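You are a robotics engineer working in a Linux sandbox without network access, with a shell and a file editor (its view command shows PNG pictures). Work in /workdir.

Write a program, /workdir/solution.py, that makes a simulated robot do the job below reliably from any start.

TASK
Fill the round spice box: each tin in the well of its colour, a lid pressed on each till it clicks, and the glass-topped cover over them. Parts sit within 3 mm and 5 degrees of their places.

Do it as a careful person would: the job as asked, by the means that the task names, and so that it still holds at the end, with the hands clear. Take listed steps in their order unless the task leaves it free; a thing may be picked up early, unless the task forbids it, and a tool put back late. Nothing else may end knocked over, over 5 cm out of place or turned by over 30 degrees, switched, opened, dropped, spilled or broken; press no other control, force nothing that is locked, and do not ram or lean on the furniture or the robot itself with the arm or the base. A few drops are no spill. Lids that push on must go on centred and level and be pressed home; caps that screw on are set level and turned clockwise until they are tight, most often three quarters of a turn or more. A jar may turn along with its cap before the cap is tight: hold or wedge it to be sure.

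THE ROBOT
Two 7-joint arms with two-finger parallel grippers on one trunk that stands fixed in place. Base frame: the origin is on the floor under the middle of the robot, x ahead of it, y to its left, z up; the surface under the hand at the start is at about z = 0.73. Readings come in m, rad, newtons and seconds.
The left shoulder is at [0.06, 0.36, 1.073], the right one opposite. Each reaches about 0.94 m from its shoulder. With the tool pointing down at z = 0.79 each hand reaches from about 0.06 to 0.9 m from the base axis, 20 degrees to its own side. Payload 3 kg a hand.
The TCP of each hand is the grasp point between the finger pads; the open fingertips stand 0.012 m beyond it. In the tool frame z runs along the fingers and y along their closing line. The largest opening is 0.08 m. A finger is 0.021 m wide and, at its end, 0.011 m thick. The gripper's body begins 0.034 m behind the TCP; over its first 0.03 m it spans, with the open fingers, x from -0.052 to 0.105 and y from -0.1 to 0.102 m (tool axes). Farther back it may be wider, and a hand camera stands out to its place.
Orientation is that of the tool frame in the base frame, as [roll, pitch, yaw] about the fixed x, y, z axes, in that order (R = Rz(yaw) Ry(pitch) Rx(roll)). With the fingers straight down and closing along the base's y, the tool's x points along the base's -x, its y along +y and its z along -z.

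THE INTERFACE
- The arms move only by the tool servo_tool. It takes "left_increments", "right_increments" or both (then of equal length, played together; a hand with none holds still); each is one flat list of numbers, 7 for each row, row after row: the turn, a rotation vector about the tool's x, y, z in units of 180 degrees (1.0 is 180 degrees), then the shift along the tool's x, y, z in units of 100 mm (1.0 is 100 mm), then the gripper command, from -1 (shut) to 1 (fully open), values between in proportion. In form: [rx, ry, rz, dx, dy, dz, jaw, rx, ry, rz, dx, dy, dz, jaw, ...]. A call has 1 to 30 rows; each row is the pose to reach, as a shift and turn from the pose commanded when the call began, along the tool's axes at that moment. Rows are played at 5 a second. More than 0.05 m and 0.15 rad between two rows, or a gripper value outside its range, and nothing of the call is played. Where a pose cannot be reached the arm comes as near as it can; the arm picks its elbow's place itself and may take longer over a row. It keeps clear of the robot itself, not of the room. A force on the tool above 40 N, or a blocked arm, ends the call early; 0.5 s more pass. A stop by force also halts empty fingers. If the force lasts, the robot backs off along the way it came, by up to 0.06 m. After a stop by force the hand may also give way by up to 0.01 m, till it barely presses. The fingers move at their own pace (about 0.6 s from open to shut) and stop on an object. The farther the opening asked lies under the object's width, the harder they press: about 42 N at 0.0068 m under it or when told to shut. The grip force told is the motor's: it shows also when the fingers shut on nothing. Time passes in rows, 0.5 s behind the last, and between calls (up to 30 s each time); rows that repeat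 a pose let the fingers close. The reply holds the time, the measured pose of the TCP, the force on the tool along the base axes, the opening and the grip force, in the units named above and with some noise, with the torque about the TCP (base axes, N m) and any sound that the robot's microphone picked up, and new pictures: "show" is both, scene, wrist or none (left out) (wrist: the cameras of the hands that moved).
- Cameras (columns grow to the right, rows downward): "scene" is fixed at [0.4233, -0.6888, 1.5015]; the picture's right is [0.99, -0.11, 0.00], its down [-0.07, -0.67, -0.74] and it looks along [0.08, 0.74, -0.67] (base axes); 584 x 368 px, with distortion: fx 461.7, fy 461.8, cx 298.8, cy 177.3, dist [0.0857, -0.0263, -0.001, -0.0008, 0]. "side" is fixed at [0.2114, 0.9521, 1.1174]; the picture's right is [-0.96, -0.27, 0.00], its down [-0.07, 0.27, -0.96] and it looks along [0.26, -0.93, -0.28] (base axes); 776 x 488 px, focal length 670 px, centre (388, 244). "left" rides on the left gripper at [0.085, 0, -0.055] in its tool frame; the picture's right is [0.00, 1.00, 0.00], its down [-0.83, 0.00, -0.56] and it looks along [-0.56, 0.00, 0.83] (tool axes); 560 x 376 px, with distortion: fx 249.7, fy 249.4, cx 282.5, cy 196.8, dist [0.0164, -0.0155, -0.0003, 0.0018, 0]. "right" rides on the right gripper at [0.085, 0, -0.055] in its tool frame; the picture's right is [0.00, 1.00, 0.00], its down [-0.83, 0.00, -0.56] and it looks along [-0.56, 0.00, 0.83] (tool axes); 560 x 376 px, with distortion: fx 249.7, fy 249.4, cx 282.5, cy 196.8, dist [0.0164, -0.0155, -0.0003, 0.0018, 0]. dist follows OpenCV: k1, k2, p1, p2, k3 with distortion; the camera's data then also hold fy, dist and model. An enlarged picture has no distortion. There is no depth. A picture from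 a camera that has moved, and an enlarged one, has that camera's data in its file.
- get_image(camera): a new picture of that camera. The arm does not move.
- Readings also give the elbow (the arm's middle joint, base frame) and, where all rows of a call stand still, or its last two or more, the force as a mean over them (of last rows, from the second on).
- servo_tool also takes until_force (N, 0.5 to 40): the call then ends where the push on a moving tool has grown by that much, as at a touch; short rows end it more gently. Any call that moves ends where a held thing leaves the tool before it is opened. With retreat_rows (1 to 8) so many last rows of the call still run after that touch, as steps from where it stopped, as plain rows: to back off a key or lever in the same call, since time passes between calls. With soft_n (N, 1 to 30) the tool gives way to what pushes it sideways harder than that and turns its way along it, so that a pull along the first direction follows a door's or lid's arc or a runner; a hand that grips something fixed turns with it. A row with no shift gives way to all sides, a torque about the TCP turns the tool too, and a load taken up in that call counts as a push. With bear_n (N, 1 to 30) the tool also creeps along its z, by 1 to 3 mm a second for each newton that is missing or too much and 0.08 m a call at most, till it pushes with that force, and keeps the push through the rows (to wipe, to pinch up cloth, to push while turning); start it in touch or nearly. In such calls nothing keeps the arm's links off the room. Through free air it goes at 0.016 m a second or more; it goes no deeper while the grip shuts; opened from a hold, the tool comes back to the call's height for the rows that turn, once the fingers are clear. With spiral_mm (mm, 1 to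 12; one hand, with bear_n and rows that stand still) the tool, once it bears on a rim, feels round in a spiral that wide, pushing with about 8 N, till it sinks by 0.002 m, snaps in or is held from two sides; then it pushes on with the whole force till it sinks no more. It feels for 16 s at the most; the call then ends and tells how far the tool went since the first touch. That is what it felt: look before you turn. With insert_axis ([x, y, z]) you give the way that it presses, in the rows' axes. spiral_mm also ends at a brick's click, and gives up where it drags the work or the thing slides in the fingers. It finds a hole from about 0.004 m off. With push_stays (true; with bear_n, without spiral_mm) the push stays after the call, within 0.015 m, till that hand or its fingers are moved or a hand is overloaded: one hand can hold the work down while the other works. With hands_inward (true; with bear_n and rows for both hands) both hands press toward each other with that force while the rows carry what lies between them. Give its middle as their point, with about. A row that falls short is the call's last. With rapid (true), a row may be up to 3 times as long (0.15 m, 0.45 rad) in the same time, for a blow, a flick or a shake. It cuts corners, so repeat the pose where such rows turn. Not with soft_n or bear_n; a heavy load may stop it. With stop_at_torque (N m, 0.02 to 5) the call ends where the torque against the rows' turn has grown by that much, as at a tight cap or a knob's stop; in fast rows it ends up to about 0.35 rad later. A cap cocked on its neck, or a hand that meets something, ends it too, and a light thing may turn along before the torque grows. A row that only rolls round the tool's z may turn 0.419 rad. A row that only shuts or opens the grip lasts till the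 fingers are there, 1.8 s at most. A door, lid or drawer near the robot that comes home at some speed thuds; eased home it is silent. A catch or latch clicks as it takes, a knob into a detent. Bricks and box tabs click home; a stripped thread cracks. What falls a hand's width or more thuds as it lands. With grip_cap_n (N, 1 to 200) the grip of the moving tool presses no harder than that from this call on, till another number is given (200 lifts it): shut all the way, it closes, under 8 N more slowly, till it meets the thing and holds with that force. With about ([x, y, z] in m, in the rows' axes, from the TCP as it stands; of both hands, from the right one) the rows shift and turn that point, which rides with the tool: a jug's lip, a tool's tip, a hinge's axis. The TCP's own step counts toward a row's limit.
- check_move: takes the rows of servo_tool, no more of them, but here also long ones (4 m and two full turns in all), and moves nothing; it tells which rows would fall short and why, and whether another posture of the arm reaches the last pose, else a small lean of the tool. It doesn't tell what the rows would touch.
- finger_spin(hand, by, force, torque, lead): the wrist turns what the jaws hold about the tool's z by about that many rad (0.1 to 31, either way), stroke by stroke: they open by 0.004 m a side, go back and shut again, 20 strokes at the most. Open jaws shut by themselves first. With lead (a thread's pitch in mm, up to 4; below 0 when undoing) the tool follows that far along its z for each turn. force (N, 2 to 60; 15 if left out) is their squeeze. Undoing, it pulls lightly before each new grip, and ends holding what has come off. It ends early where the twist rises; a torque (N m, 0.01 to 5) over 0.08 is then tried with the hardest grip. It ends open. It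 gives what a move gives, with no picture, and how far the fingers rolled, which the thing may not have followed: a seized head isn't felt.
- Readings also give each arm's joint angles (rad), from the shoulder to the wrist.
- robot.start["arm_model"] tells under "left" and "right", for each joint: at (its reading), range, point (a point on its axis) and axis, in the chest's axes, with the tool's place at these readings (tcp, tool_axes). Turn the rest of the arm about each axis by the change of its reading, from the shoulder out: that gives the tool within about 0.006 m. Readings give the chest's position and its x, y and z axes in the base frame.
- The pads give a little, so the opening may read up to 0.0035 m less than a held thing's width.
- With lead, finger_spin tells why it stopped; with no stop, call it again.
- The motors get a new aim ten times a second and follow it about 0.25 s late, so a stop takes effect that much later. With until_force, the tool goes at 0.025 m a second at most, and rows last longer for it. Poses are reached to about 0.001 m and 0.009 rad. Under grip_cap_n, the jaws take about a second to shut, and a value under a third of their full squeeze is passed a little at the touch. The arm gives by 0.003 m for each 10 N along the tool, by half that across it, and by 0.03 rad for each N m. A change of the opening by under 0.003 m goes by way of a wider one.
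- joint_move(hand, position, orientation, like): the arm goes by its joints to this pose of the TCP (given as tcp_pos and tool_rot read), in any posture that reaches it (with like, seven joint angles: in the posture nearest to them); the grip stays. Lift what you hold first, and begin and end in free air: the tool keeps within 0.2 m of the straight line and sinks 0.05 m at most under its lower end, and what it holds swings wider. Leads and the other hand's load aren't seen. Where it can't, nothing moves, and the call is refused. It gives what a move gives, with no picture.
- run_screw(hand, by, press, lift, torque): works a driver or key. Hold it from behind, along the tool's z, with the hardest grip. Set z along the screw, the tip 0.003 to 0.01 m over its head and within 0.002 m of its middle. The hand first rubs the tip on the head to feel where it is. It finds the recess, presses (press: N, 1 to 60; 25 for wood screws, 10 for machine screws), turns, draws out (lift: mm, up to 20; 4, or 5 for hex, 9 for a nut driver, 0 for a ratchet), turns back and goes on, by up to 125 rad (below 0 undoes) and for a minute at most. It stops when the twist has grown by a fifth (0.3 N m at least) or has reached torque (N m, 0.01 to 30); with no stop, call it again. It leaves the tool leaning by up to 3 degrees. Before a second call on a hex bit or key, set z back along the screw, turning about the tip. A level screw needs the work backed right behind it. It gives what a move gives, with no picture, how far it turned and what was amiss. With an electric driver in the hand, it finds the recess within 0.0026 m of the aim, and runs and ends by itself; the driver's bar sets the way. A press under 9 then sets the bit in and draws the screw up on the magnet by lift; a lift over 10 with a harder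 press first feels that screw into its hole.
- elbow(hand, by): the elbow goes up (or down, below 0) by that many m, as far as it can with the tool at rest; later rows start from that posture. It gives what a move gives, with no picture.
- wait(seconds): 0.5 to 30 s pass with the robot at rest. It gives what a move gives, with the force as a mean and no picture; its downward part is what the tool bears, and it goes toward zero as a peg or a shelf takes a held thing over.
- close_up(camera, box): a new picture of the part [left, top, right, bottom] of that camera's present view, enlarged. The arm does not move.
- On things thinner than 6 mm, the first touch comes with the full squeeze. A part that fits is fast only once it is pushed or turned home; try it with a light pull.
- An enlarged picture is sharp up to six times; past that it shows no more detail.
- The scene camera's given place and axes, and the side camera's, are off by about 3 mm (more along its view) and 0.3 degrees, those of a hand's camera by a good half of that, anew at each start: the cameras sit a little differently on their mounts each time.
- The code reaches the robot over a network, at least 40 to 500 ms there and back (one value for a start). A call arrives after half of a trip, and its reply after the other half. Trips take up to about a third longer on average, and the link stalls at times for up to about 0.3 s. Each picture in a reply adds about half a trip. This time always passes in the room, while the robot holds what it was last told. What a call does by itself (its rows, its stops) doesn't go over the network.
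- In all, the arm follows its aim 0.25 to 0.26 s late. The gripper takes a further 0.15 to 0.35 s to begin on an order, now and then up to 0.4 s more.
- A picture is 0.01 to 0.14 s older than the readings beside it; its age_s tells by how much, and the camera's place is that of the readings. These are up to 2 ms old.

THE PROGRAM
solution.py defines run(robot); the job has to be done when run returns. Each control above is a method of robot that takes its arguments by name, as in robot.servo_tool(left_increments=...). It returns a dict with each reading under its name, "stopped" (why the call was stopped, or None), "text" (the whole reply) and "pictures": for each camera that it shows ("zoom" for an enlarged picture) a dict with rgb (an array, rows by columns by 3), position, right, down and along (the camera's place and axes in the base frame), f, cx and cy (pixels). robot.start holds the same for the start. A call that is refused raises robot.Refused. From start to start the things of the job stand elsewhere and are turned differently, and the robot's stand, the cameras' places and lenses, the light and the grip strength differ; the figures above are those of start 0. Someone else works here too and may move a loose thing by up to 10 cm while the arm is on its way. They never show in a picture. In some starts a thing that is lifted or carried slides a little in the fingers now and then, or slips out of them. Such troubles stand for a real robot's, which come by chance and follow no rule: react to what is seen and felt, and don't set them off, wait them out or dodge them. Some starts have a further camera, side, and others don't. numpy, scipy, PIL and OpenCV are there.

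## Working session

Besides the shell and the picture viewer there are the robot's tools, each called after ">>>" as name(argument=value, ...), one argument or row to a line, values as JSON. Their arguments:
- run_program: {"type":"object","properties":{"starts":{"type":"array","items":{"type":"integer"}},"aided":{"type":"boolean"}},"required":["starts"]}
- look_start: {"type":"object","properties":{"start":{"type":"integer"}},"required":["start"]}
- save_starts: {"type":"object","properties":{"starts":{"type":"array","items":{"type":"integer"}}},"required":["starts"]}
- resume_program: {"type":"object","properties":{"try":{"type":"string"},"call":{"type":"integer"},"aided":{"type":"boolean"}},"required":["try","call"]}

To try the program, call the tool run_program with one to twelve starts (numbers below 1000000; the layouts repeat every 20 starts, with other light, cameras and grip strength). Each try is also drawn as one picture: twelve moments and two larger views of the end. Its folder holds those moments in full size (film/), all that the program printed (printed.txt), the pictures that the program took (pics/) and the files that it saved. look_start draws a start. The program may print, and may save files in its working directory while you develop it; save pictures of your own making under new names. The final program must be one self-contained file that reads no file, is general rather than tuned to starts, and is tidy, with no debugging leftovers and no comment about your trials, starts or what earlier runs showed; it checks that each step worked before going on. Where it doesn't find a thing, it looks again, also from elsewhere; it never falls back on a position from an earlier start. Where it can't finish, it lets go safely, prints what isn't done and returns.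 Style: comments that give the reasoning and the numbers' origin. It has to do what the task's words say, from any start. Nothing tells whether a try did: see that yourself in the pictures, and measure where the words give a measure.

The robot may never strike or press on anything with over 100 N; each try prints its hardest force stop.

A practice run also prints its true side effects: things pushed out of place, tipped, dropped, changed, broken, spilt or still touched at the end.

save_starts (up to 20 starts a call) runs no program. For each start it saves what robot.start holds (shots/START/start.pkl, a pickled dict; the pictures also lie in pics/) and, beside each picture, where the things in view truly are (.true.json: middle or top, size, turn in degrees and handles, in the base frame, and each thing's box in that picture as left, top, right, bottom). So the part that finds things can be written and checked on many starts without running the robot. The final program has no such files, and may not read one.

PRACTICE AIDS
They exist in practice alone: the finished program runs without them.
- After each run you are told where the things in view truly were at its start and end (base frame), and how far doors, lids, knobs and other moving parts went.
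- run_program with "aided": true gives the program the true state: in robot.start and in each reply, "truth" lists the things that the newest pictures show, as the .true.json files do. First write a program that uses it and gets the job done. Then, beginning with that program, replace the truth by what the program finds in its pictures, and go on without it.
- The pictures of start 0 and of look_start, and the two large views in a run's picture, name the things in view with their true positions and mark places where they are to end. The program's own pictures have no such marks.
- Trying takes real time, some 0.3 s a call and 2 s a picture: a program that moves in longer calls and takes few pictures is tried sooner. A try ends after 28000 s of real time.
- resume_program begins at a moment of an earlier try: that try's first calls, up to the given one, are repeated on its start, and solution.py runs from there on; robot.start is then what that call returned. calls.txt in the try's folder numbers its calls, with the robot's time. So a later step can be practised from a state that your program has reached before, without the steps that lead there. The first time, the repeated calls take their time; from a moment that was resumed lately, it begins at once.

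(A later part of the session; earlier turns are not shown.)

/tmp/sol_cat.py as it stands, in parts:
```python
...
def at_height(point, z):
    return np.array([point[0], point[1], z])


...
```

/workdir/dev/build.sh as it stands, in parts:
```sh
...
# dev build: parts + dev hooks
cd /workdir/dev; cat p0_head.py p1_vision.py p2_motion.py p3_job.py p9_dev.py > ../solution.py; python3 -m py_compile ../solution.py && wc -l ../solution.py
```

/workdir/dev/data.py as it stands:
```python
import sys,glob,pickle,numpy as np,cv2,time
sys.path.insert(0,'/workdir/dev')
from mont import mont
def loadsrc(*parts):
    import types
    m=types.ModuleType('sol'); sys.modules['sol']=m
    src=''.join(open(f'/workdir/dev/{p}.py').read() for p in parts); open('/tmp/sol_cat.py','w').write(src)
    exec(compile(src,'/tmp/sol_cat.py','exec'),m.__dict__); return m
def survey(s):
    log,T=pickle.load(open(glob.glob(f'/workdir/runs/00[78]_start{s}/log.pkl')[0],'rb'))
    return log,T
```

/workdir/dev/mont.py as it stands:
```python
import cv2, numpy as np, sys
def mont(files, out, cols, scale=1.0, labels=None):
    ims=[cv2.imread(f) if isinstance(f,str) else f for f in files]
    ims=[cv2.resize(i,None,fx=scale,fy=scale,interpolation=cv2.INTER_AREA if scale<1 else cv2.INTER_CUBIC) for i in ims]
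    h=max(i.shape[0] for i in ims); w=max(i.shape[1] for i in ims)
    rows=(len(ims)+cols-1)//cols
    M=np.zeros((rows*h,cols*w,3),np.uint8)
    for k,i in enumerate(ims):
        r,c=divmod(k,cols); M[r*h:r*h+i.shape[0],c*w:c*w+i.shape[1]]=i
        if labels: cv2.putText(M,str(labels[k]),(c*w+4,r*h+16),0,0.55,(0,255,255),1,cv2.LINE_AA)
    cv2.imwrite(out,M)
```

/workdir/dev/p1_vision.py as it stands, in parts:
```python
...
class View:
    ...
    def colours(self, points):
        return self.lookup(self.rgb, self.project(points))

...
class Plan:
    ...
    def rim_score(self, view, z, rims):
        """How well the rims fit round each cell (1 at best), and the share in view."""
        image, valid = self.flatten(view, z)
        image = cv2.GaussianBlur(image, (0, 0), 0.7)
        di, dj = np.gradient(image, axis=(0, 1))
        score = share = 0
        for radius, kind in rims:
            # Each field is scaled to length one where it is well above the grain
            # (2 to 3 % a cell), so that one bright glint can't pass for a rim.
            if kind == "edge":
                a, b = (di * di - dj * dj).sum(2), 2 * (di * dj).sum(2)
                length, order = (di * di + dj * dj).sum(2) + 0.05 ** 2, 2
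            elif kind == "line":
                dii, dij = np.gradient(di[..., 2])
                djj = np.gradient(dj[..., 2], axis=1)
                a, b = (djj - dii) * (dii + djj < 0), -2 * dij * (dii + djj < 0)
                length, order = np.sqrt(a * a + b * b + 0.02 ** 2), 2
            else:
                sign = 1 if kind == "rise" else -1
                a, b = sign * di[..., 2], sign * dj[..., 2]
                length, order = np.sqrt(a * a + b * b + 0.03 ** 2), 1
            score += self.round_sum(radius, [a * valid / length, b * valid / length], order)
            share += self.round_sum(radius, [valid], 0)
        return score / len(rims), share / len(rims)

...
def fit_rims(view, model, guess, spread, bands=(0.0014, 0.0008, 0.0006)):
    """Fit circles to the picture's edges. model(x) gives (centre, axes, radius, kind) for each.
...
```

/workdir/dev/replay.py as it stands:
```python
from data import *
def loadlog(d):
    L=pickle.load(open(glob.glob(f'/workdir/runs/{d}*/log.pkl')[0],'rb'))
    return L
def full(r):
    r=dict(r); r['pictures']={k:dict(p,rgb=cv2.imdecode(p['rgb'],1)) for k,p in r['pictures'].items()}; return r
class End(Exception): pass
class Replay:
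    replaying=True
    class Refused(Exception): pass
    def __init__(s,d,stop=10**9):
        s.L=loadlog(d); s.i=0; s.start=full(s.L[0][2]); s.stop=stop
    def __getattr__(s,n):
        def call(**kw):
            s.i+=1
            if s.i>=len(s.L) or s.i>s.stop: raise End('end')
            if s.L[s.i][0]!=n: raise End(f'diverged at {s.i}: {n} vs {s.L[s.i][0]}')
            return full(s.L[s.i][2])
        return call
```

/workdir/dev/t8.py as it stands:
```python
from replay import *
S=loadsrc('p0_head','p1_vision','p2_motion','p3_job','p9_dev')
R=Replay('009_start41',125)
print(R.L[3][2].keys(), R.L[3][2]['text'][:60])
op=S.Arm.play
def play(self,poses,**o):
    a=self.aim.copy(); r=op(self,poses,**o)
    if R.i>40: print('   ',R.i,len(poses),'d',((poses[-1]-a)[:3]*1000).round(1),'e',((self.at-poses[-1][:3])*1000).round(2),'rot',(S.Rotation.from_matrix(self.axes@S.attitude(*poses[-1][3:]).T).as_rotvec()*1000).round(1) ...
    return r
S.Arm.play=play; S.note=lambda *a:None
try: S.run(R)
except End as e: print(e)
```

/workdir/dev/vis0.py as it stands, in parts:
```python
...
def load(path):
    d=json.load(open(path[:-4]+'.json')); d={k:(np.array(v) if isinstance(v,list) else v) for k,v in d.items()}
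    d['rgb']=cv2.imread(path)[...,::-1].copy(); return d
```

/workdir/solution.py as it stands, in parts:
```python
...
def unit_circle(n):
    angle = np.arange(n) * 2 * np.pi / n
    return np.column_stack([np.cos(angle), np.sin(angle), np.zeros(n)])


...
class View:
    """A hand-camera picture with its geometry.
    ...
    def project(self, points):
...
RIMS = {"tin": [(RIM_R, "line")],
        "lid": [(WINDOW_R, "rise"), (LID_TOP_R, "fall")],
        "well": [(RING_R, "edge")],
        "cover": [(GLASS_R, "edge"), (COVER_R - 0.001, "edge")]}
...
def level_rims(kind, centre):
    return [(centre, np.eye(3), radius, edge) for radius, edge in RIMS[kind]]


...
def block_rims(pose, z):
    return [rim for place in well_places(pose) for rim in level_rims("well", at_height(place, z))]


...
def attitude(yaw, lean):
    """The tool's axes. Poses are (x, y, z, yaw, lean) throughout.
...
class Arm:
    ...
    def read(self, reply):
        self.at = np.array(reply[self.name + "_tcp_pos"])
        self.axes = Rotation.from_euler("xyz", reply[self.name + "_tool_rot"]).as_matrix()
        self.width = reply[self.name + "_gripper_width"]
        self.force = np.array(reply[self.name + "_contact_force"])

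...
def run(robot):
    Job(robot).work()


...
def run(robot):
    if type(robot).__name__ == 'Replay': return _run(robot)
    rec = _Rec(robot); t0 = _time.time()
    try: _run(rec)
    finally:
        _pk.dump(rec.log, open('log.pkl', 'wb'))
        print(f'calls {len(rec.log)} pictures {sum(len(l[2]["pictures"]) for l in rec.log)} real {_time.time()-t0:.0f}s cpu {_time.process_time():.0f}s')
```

```bash
cd /workdir/dev; sed -i "s/R=Replay('009_start41',125)/R=Replay('010_start48',330)/; s/^print(R.L.*//" t8.py; sed -i "s/if R.i>40:/if R.i<22 or 40<R.i<70 or 225<R.i<255:/" t8.py; time python3 t8.py | cut -c1-120
```

```text
    1 2 d [0.  0.  0.8] e [ 0.  -0.2  0.1] rot [ 0.4  0.  -0. ]  
    2 2 d [0.  0.  1.1] e [-0.1  0.5  0. ] rot [0.6 0.  0. ]  
    3 6 d [-206.8  -15.1    0. ] e [0.  1.6 0.5] rot [-0.4 -0.   0.5]  
    5 5 d [-137.   56.    0.] e [-3.7  0.6  0. ] rot [-0.4  0.  -1.5]  
    7 8 d [308.  -23.5   0. ] e [0.4 0.4 0. ] rot [-0.4 -0.   0.5]  
    9 7 d [ -60. -220.    0.] e [-1.  -1.3 -0.2] rot [-0.4  0.  -1.6]  
    10 6 d [ -50. -210.    0.] e [-1.8 -0.7  0.1] rot [ 1.5  0.  -0.1]  
    12 6 d [-190.  -70.    0.] e [-1.1 -0.1 -0.4] rot [-0.4 -0.   0.5]  
    14 13 d [-128.   523.5    0. ] e [ 2.  -1.  -0.2] rot [-0.4 -2.  -0.6]  
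    15 10 d [368.  136.5   0. ] e [-0.6  2.6  0.2] rot [-1.5 -3.  -3.1]  
    17 6 d [-50. 210.   0.] e [-1.6 -0.1  0.7] rot [-3.4 -3.  -2.5]  
    19 6 d [-190.   70.    0.] e [-0.7 -2.1  2.2] rot [-1.5 -3.  -3.1]  
    21 5 d [  90.3    0.  -136.5] e [-1.6 -0.2  0.9] rot [-3.2 -0.   3.2]  
    41 11 d [-123.5 -259.2    0.3] e [ 0.23  1.1  -1.7 ] rot [ 0.6 -1.  -3.6]  
    43 2 d [-0.5 -0.1 -1.7] e [ 0.18  0.2  -1.5 ] rot [ 0.6 -4.1 -3.6]  
    44 4 d [  0.    0.  -13.5] e [-0.22 -0.6   0.5 ] rot [ 0.6 -4.1 -3.6] 5 
    45 5 d [  0.    0.5 -19.9] e [-0.56 -0.15  0.2 ] rot [ 0.6 -4.1 -3.6] 5 
    46 8 d [  0.3  -0.3 -31. ] e [-0.04 -0.29  8.3 ] rot [ 0.6 -4.1 -3.6] 12 STOP
    47 1 d [0. 0. 0.] e [-0.04 -0.29  0.  ] rot [ 0.6 -4.1 -3.6]  
    48 3 d [ 0.  0. 50.] e [-0.24 -0.39 -0.8 ] rot [ 0.6 -4.1 -3.6]  
    50 5 d [ 76.2 154.4 -17.5] e [-0.1  -0.6  -0.51] rot [ 0.6 -4.  -3.6]  
    52 2 d [ -0.6  -0.4 -10. ] e [ 0.52 -0.19 -0.11] rot [ 1.6 -4.  -3.6]  
    53 9 d [  0.   0. -35.] e [-0.38 -1.19  0.39] rot [ 0.6 -4.  -3.6] 4 
    54 1 d [0. 0. 0.] e [-0.38 -1.19  0.49] rot [ 1.6 -4.  -3.6]  
    55 4 d [ 0.  0. 70.] e [ 0.82 -1.19  0.69] rot [ 1.6 -4.  -3.6]  
    56 6 d [ -18.2 -119.3    0.4] e [ 0.31 -1.53  0.3 ] rot [-2.6 -6.  -1.6]  
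    58 2 d [-0.1 -0.1  0.3] e [ 0.44 -1.22 -0.2 ] rot [-0.6 -2.2 -1.6]  
    59 4 d [  0.    0.  -12.2] e [ 0.34 -1.22  0.2 ] rot [-0.6 -2.2 -1.6] 5 
    60 6 d [ -0.3   1.  -23.6] e [ 1.27 -0.92 -0.03] rot [-0.6 -2.2 -1.6] 5 
    61 8 d [ -0.8  -0.  -31. ] e [ 1.09 -0.78  8.57] rot [-0.6 -3.2 -1.6] 12 STOP
    62 1 d [0. 0. 0.] e [ 1.09 -0.78  0.  ] rot [-0.6 -3.2 -1.6]  
    63 3 d [ 0.  0. 50.] e [ 1.79 -1.48 -0.5 ] rot [-0.6 -3.2 -1.6]  
    65 8 d [-162.9  225.3  -17.5] e [1.4  0.1  0.09] rot [ 1.6 -7.  -1.6]  
    67 2 d [ -2.   -1.4 -10. ] e [ 0.98 -0.23 -0.31] rot [ 3.6 -5.  -3.6]  
    68 9 d [  0.   0. -35.] e [ 1.68 -0.33  0.19] rot [ 3.6 -5.  -3.6] 4 
    69 1 d [0. 0. 0.] e [ 1.78 -0.43 -0.21] rot [ 3.6 -7.  -3.6]  
    226 1 d [0. 0. 0.] e [0.39 0.38 0.  ] rot [ 0.1 -3.4  2.5]  
    227 3 d [ 0.  0. 50.] e [-0.81  0.38  0.8 ] rot [-0.3 -4.3  3.5]  
    229 6 d [  90.4 -112.1  -52. ] e [ 1.4 -0.7 -1.3] rot [-2.9 -5.4  3.7]  
    231 2 d [ -0.2  -1.  -10. ] e [ 1.26 -0.01  0.9 ] rot [-2.8 -6.4  1.7]  
    232 9 d [  0.   0. -35.] e [1.16 0.59 0.8 ] rot [-2.8 -6.4  1.7] 4 
    233 1 d [0. 0. 0.] e [1.06 0.49 0.9 ] rot [-2.8 -6.4  1.7]  
    234 5 d [ 0.  0. 94.] e [ 0.36  1.39 -0.4 ] rot [-2.8 -6.4  1.7]  
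    235 9 d [-207.6  112.4    0.8] e [-1.06 -1.6   1.3 ] rot [-2.5 -4.9  2. ]  
    237 2 d [ 0.2 -0.2  1.3] e [-0.85 -0.64  0.7 ] rot [-5.1 -2.3 -0.1]  
    238 4 d [  0.    0.  -11.3] e [-0.15 -0.94 -0.11] rot [ 1.8 -6.4  1. ] 5 
    239 6 d [  0.    0.7 -23.4] e [ 0.81  0.22 -0.7 ] rot [ 1.8 -6.4  1. ] 5 
    240 6 d [ -0.8  -0.8 -21. ] e [0.17 0.21 8.2 ] rot [ 0.8 -4.6  1. ] 12 STOP
    241 1 d [0. 0. 0.] e [ 0.27  0.21 -0.1 ] rot [ 0.8 -4.6  1. ]  
    242 3 d [ 0.  0. 50.] e [-0.13  0.11  0.4 ] rot [ 1.8 -6.4  1. ]  
    244 9 d [ 230.8 -208.7  -53.6] e [-0.4 -1.  -1. ] rot [-1.6 -4.   3.6]  
    246 2 d [  0.5  -1.3 -10. ] e [-0.11 -0.56 -0.  ] rot [-1.6 -4.   3.6]  
    247 9 d [  0.   0. -35.] e [0.89 0.24 0.7 ] rot [-1.6 -4.   3.6] 4 
    248 1 d [0. 0. 0.] e [0.89 0.24 0.8 ] rot [-1.6 -4.   3.6]  
    249 5 d [ 0.  0. 94.] e [0.29 0.24 0.7 ] rot [-0.4 -4.   3.6]  
    250 8 d [-110.8  143.2    0.7] e [0.81 2.35 1.9 ] rot [-1.  -0.6  7. ]  
    252 2 d [-1.2 -0.4  1.9] e [0.82 1.49 2.21] rot [-2.9 -3.8 -2. ]  
    253 3 d [ 0.   0.  -9.8] e [0.02 0.59 1.3 ] rot [-2.9 -3.8 -2. ] 5 
    254 7 d [ -0.1  -0.4 -25.1] e [0.78 1.13 0.11] rot [-2.9 -3.8 -2. ] 5 
end
real	1m57.639s
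user	1m57.232s
sys	0m2.985s
```

```bash
cd /workdir/dev; cat > grab.py <<'E'
# replay a run quickly and store the arguments of the measuring functions
from replay import *
import sys
d=sys.argv[1]
src=glob.glob(f'/workdir/runs/{d}*/solution.py')[0]
import types
S=types.ModuleType('sol'); sys.modules['sol']=S; exec(compile(open(src).read(),src,'exec'),S.__dict__)
R=Replay(d); out=[]
def wrap(n):
    f=getattr(S,n)
    def g(*a):
        r=f(*a); v=a[0]; out.append((n,R.i,dict(v.__dict__,rgb=np.uint8(v.rgb)),[np.copy(x) if isinstance(x,np.ndarray) else x for x in a[1:]],r)); return r
    setattr(S,n,g)
for n in ('measure','measure_held','measure_block'): wrap(n)
S.note=lambda *a:None
try: S.run(R)
except End as e: print(e)
pickle.dump(out,open(f'/tmp/grab_{d}.pkl','wb')); print(len(out))
E
(python3 grab.py 010_start41 & python3 grab.py 010_start48; wait); cat >> data.py <<'E'
def grabbed(S,d):
    out=[]
    for n,i,vd,a,r in pickle.load(open(f'/tmp/grab_{d}.pkl','rb')):
        v=S.View.__new__(S.View); v.__dict__.update(vd); v.rgb=np.float32(v.rgb); out.append((n,i,v,a,r))
    return out
def draw(S,v,rims,n=48):
    im=np.uint8(np.clip(1.3*v.rgb[...,::-1]*(0.6+0.4*v.clear[...,None]),0,255)).copy()
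    for c,A,r,_ in rims:
        for u in v.project(c+r*S.unit_circle(n)@A.T): cv2.circle(im,(int(u[0]+.5),int(u[1]+.5)),1,(0,255,0),-1)
    return im
E
python3 - <<'E'
from data import *
S=loadsrc('p0_head','p1_vision','p2_motion','p3_job','p9_dev')
G=grabbed(S,'010_start41'); ims=[];labs=[]
def add(g):
    n,i,v,a,r=g
    if n=='measure': rims=S.level_rims(a[0],a[1] if r is None else r)
    elif n=='measure_held': t,l=r or a[1:]; rims=[(t,S.attitude(0,l).T,rr,e) for rr,e in S.RIMS[a[0]]]
    else: rims=S.block_rims(a[0] if r is None else r,a[1])
    ims.append(draw(S,v,rims)); labs.append(f'{n} {i} {a[0] if n!="measure_block" else ""} {r is not None}')
L=[g for g in G if g[0]=='measure_held' and g[3][0]=='lid']; add(L[1]); add(L[5])
add([g for g in G if g[0]=='measure' and g[3][0]=='tin'][-2])
add([g for g in G if g[0]=='measure' and g[3][0]=='cover'][0])
add([g for g in G if g[0]=='measure_held' and g[3][0]=='cover'][0])
add([g for g in G if g[0]=='measure_block'][-1])
mont(ims,'m0.png',3,0.9,labs)
E
```

```text
48
55
```

View /workdir/dev/m0.png

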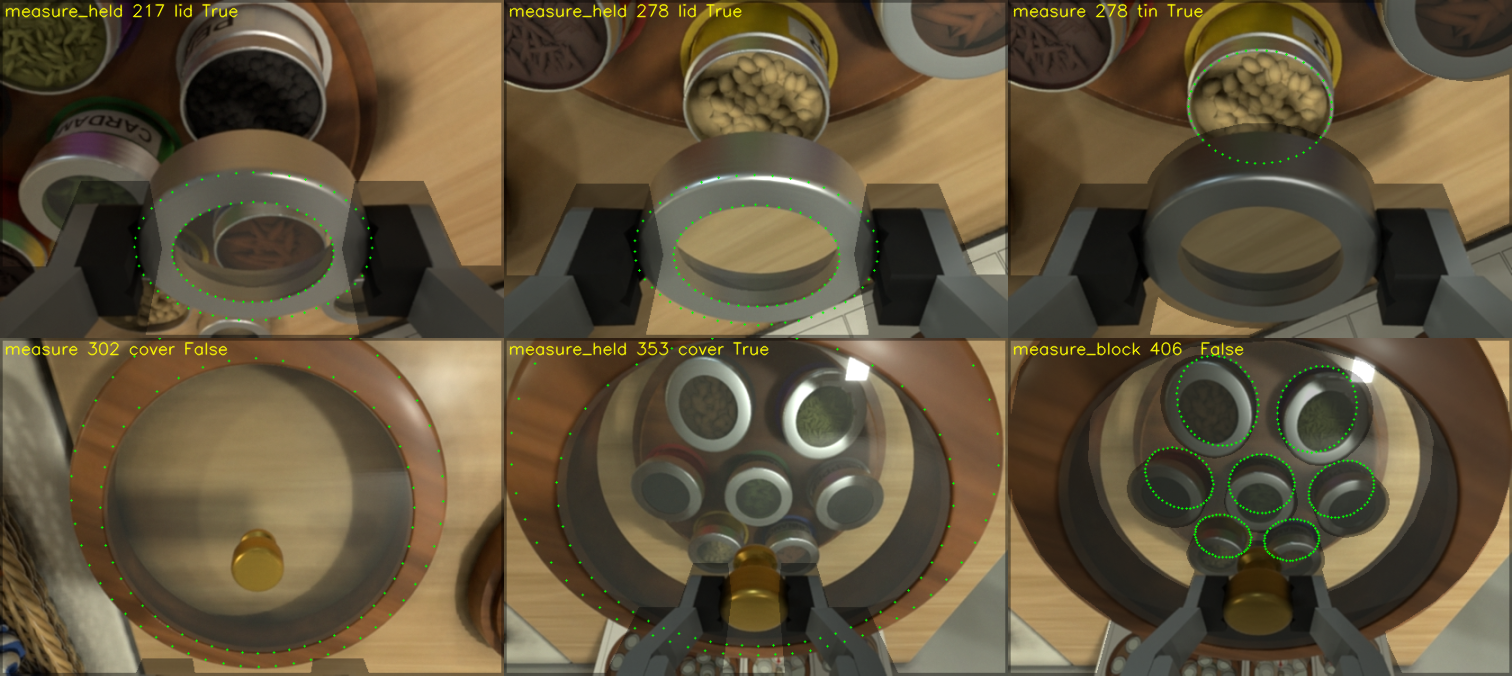

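```bash
cd /workdir/dev; cat > t9.py <<'E'
from data import *
S=loadsrc('p0_head','p1_vision','p2_motion','p3_job','p9_dev')
ims=[];labs=[]
def polar(v,c,A,r0,r1):
    circ=S.unit_circle(360)@A.T; rs=np.arange(r0,r1,0.0001)
    im=v.colours(c+rs[:,None,None]*circ[None]); im=np.uint8(np.clip(im[...,::-1]*1.5,0,255)).copy()
    for k,r in enumerate(rs):
        if abs(r*1000-round(r*1000))<0.01: im[k,:6 if round(r*1000)%5 else 14]=(0,255,255)
    return im
for d in ('010_start41','010_start48'):
    G=grabbed(S,d)
    for n,i,v,a,r in G:
        if n=='measure' and a[0] in('lid','cover','tin'):
            k=a[0]; c=a[1] if r is None else r
            rr={'lid':0.017,'cover':0.09,'tin':0.0216}[k]; e='line' if k=='tin' else 'edge'
            x,f,se=S.fit_rims(v,lambda x:[(S.at_height(x,c[2]),np.eye(3),x[2],e)],[*c[:2],rr],[.002,.002,.001],bands=(0.003,0.0014,0.0008,0.0006) if k=='cover' else (0.0014,0.0008,0.0006))
            print(d[-2:],i,k,'z',round(c[2],4),'r',round(x[2]*1000,2),'d',((x[:2]-c[:2])*1000).round(2),round(f,2),round(se,2),end=' | ' if i%2 else '\n')
            if k=='cover' and labs.count('c')<2: ims.append(polar(v,S.at_height(x,c[2]),np.eye(3),0.084,0.110)); labs.append('c')
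            if k=='lid' and labs.count('l')<2: ims.append(polar(v,S.at_height(x,c[2]),np.eye(3),0.010,0.030)); labs.append('l')
        if n=='measure_held' and labs.count('h'+a[0])<2 and a[0]!='tin':
            t,l=r; ims.append(polar(v,t,S.attitude(0,l).T,*((0.01,0.03) if a[0]=='lid' else (0.084,0.11)))); labs.append('h'+a[0])
mont(ims,'m0.png',4,1,labs)
E
python3 t9.py
```

```text
41 36 tin z 0.7736 r 21.61 d [0. 0.] 1.0 1.0
41 51 tin z 0.7736 r 21.55 d [0. 0.] 1.0 1.0 | 41 68 tin z 0.7736 r 21.6 d [-0. -0.] 1.0 1.0
41 83 tin z 0.7736 r 21.58 d [-0.  0.] 1.0 1.0 | 41 109 tin z 0.7736 r 21.55 d [ 0. -0.] 1.0 1.0 | 41 125 tin z 0.7736 r 21.55 d [-0.02  0.  ] 0.97 1.0 | 41 140 tin z 0.7736 r 21.62 d [ 0. -0.] 1.0 1.0
41 155 tin z 0.7736 r 21.62 d [ 0.01 -0.  ] 1.0 1.0 | 41 181 tin z 0.7736 r 21.58 d [-0.01 -0.  ] 1.0 1.0 | 41 196 lid z 0.7416 r 17.01 d [0.05 0.02] 1.0 1.0
41 202 tin z 0.7856 r 21.59 d [-0.01 -0.  ] 1.0 0.61
41 211 lid z 0.7416 r 17.04 d [0.05 0.03] 1.0 1.0 | 41 217 tin z 0.7856 r 21.69 d [ 0.05 -0.08] 0.98 0.65 | 41 226 lid z 0.7416 r 17.07 d [0.1  0.03] 0.97 1.0
41 232 tin z 0.7856 r 21.73 d [ 0.12 -0.1 ] 1.0 0.58
41 242 lid z 0.7412 r 16.97 d [0.02 0.02] 1.0 1.0
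41 248 tin z 0.7852 r 21.61 d [ 0.01 -0.01] 1.0 0.62
41 257 lid z 0.7412 r 16.95 d [0.05 0.03] 0.97 1.0 | 41 263 tin z 0.7852 r 21.49 d [-0.03 -0.13] 1.0 0.69 | 41 272 lid z 0.7412 r 16.97 d [0.01 0.01] 1.0 1.0
41 278 tin z 0.7852 r 21.68 d [ 0.06 -0.06] 1.0 0.65
41 287 lid z 0.7412 r 16.96 d [0.02 0.02] 1.0 1.0 | 41 293 tin z 0.7852 r 21.56 d [-0.04 -0.02] 1.0 0.64 | 41 302 cover z 0.7752 r 89.48 d [1.02 1.28] 0.71 1.0
41 323 cover z 0.7752 r 89.62 d [1.36 3.2 ] 0.72 1.0 | 41 347 cover z 0.7752 r 89.51 d [0.22 0.56] 0.78 1.0 | 41 379 cover z 0.7752 r 89.58 d [1.55 2.4 ] 0.74 1.0 | 41 400 cover z 0.7752 r 89.52 d [0.22 0.56] 0.72 1.0
48 36 tin z 0.7742 r 21.61 d [0. 0.] 1.0 1.0
48 51 tin z 0.7742 r 21.6 d [0. 0.] 1.0 1.0 | 48 66 tin z 0.7742 r 21.62 d [ 0. -0.] 1.0 1.0
48 81 tin z 0.7742 r 21.67 d [0.02 0.  ] 1.0 1.0 | 48 96 tin z 0.7742 r 21.66 d [0.01 0.  ] 1.0 1.0
48 111 tin z 0.7742 r 21.65 d [0.01 0.  ] 1.0 1.0 | 48 126 tin z 0.7742 r 21.64 d [ 0.01 -0.  ] 1.0 1.0
48 141 lid z 0.7422 r 17.08 d [0.09 0.03] 1.0 1.0 | 48 147 tin z 0.7862 r 21.64 d [ 0.04 -0.02] 1.0 0.62 | 48 156 lid z 0.7422 r 17.07 d [0.09 0.03] 0.99 1.0
48 162 tin z 0.7862 r 21.64 d [ 0.03 -0.03] 0.98 0.68
48 215 lid z 0.7424 r 17.01 d [0.   0.01] 1.0 1.0 | 48 221 tin z 0.7864 r 21.62 d [ 0.02 -0.01] 1.0 0.57 | 48 230 lid z 0.7424 r 17.03 d [0.03 0.03] 1.0 1.0
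48 236 tin z 0.7864 r 21.62 d [0.02 0.01] 1.0 0.67
48 245 lid z 0.7424 r 17.02 d [0.02 0.02] 1.0 1.0 | 48 251 tin z 0.7864 r 21.61 d [ 0.01 -0.01] 1.0 0.68 | 48 260 lid z 0.7424 r 17.03 d [-0.01  0.02] 0.97 1.0
48 266 tin z 0.7864 r 21.52 d [-0.   -0.03] 1.0 1.0
48 275 lid z 0.7424 r 17.0 d [0.02 0.02] 1.0 1.0 | 48 281 tin z 0.7864 r 21.53 d [-0.06 -0.04] 1.0 0.69 | 48 290 cover z 0.7764 r 89.57 d [0.04 0.6 ] 0.75 1.0
48 311 cover z 0.7764 r 89.61 d [0.01 0.66] 0.71 1.0 | 48 332 cover z 0.7764 r 89.61 d [0.14 0.54] 0.72 1.0
48 353 cover z 0.7764 r 89.56 d [1.66 0.81] 0.76 1.0 | 48 374 cover z 0.7764 r 89.59 d [0.16 0.56] 0.74 1.0
48 395 cover z 0.7764 r 89.49 d [-0.24  0.9 ] 0.74 1.0 | 
```

View /workdir/dev/m0.png

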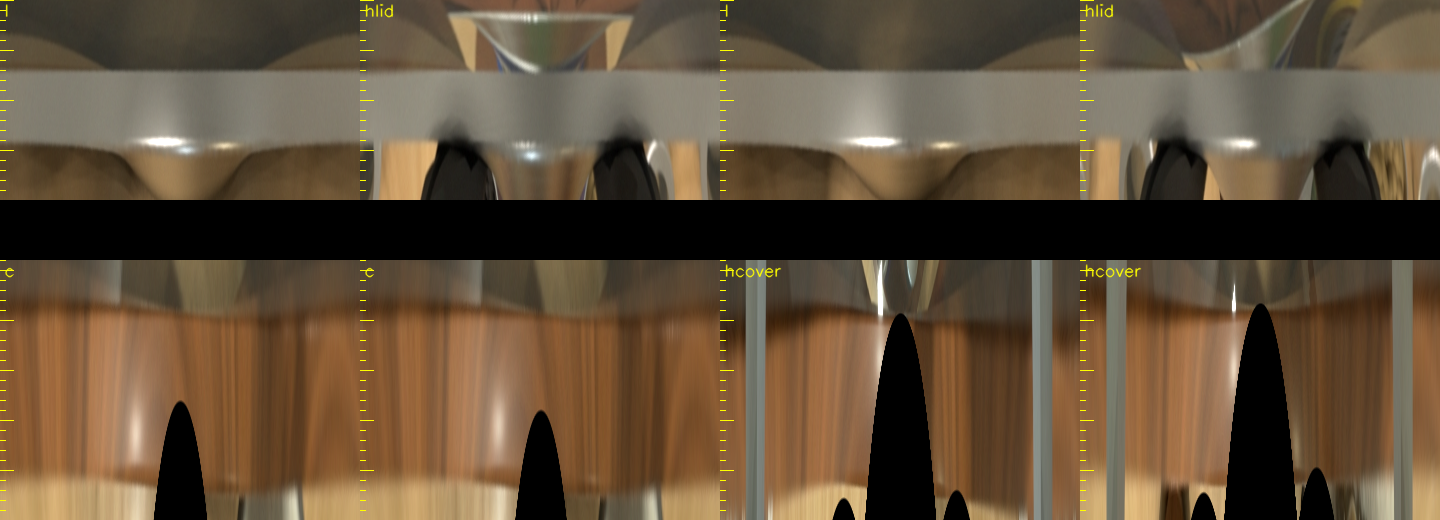

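```bash
cd /workdir/dev; python3 - <<'E'
s=open('p1_vision.py').read()
s=s.replace('''    if kind == "edge":
        return np.linalg.norm(slope, axis=2)
    return slope[..., 2] if kind == "rise" else -slope[..., 2]
''','''    if kind == "edge":
        return np.linalg.norm(slope, axis=2)
    return slope[..., 0] - slope[..., 1] if kind == "wood" else -slope[..., 2]
''')
open('p1_vision.py','w').write(s)
E
grep -h mount ../runs/010_start4[18]/printed.txt; cat > t10.py <<'E'
from replay import *
S=loadsrc('p0_head','p1_vision','p2_motion','p3_job','p9_dev')
for d,c0 in (('010_start41',(0.433,-0.288)),('010_start48',(0.555,-0.290))):
    G=grabbed(S,d); L=loadlog(d)
    g=[g for g in G if g[0]=='measure' and g[3][0]=='cover'][0]; v=g[2]; z0=g[3][1][2]-0.046
    mount=np.r_[(v.at-v.given_at)@v.given_axes, S.Rotation.from_matrix(v.given_axes.T@v.axes).as_rotvec()]
    V=[v]+[S.View(full(l[2])['pictures']['right'],mount,0.08) for l in L[1:] if 'right' in l[2]['pictures']][:16]
    for h in (0.040,0.042,0.043,0.044,0.045,0.046):
        X=[]
        for w in V:
            x,f,se=S.fit_rims(w,lambda x:[(S.at_height(x,z0+h),np.eye(3),x[2],'wood')],[*c0,0.089],[.002,.002,.001],bands=(0.003,0.002,0.001,0.0008))
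            if se>0.8: X.append([*x,f])
        X=np.array(X)*[1000,1000,1000,1]; print(d,h,len(X),'hover',X[0].round(2),'mean',X[1:].mean(0).round(2),'sd',X[1:].std(0).round(2))
    for g in G:
        if g[0]=='measure_held' and g[3][0]=='cover':
            t,l=g[3][1:]
            for r in (0.0885,0.089,0.0895):
                x,f,se=S.fit_rims(g[2],lambda x:[(x[:3],S.attitude(0,x[3]).T,r,'wood')],[*t,l],[.002,.002,.002,.02],bands=(0.003,0.002,0.001,0.0008))
                print('held',r,((x-[*t,l])*1000).round(2),round(f,2),round(se,2))
E
python3 t10.py
```

```text
40 mount right [2.01 0.59 1.96] 729.22 0.03
56 mount left [-0.96 1.30 0.12] 729.59 0.04
44 mount right [1.04 -2.49 -2.33] 730.40 0.02
62 mount left [1.24 2.57 -2.67] 730.21 0.02
010_start41 0.04 9 hover [ 4.3328e+02 -2.8837e+02  8.9120e+01  2.9000e-01] mean [ 4.3347e+02 -2.9070e+02  8.8920e+01  3.5000e-01] sd [1.33 2.18 0.45 0.12]
010_start41 0.042 9 hover [ 434.99 -288.43   90.75    0.97] mean [ 4.3310e+02 -2.9071e+02  8.8660e+01  4.0000e-01] sd [1.28 1.64 0.35 0.05]
010_start41 0.043 9 hover [ 434.49 -288.41   90.23    0.97] mean [ 4.3308e+02 -2.9035e+02  8.8520e+01  4.2000e-01] sd [0.82 1.37 0.44 0.05]
010_start41 0.044 9 hover [ 433.98 -288.4    89.71    0.96] mean [ 4.3289e+02 -2.8989e+02  8.8270e+01  4.1000e-01] sd [0.65 1.04 0.39 0.05]
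010_start41 0.045 9 hover [ 433.47 -288.38   89.19    0.97] mean [ 4.3266e+02 -2.8960e+02  8.8110e+01  4.0000e-01] sd [0.57 0.79 0.29 0.05]
010_start41 0.046 9 hover [ 432.96 -288.37   88.66    0.97] mean [ 4.3251e+02 -2.8910e+02  8.7850e+01  4.0000e-01] sd [0.41 0.45 0.29 0.05]
held 0.0885 [ 0.83 -1.37 -1.23  3.22] 0.98 0.71
held 0.089 [ 0.37 -1.38 -0.79  3.25] 0.98 0.71
held 0.0895 [-0.09 -1.39 -0.35  3.25] 0.98 0.71
held 0.0885 [ 1.28 -0.6  -0.91  3.48] 1.0 0.71
held 0.089 [ 0.82 -0.61 -0.47  3.51] 1.0 0.71
held 0.0895 [ 0.36 -0.62 -0.02  3.48] 1.0 0.71
held 0.0885 [ 0.35 -1.72 -1.48  3.31] 0.98 0.71
held 0.089 [-0.11 -1.74 -1.05  3.3 ] 0.98 0.71
held 0.0895 [-0.57 -1.75 -0.62  3.32] 0.98 0.71
010_start48 0.04 11 hover [ 5.5469e+02 -2.9028e+02  8.8710e+01  2.9000e-01] mean [ 5.5631e+02 -2.9350e+02  8.9380e+01  4.3000e-01] sd [1.7  2.22 0.16 0.1 ]
010_start48 0.042 11 hover [ 557.01 -290.49   90.84    0.99] mean [ 5.5580e+02 -2.9264e+02  8.8900e+01  4.4000e-01] sd [1.22 1.59 0.15 0.1 ]
010_start48 0.043 11 hover [ 556.49 -290.48   90.32    0.99] mean [ 5.5557e+02 -2.9226e+02  8.8630e+01  4.4000e-01] sd [0.94 1.27 0.15 0.11]
010_start48 0.044 11 hover [ 555.97 -290.47   89.8     0.99] mean [ 5.5534e+02 -2.9185e+02  8.8380e+01  4.5000e-01] sd [0.71 0.97 0.14 0.09]
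010_start48 0.045 11 hover [ 555.45 -290.45   89.28    0.99] mean [ 5.5511e+02 -2.9146e+02  8.8060e+01  4.5000e-01] sd [0.43 0.67 0.16 0.1 ]
010_start48 0.046 11 hover [ 554.94 -290.44   88.76    0.99] mean [ 5.5486e+02 -2.9104e+02  8.7850e+01  4.5000e-01] sd [0.23 0.4  0.14 0.11]
```

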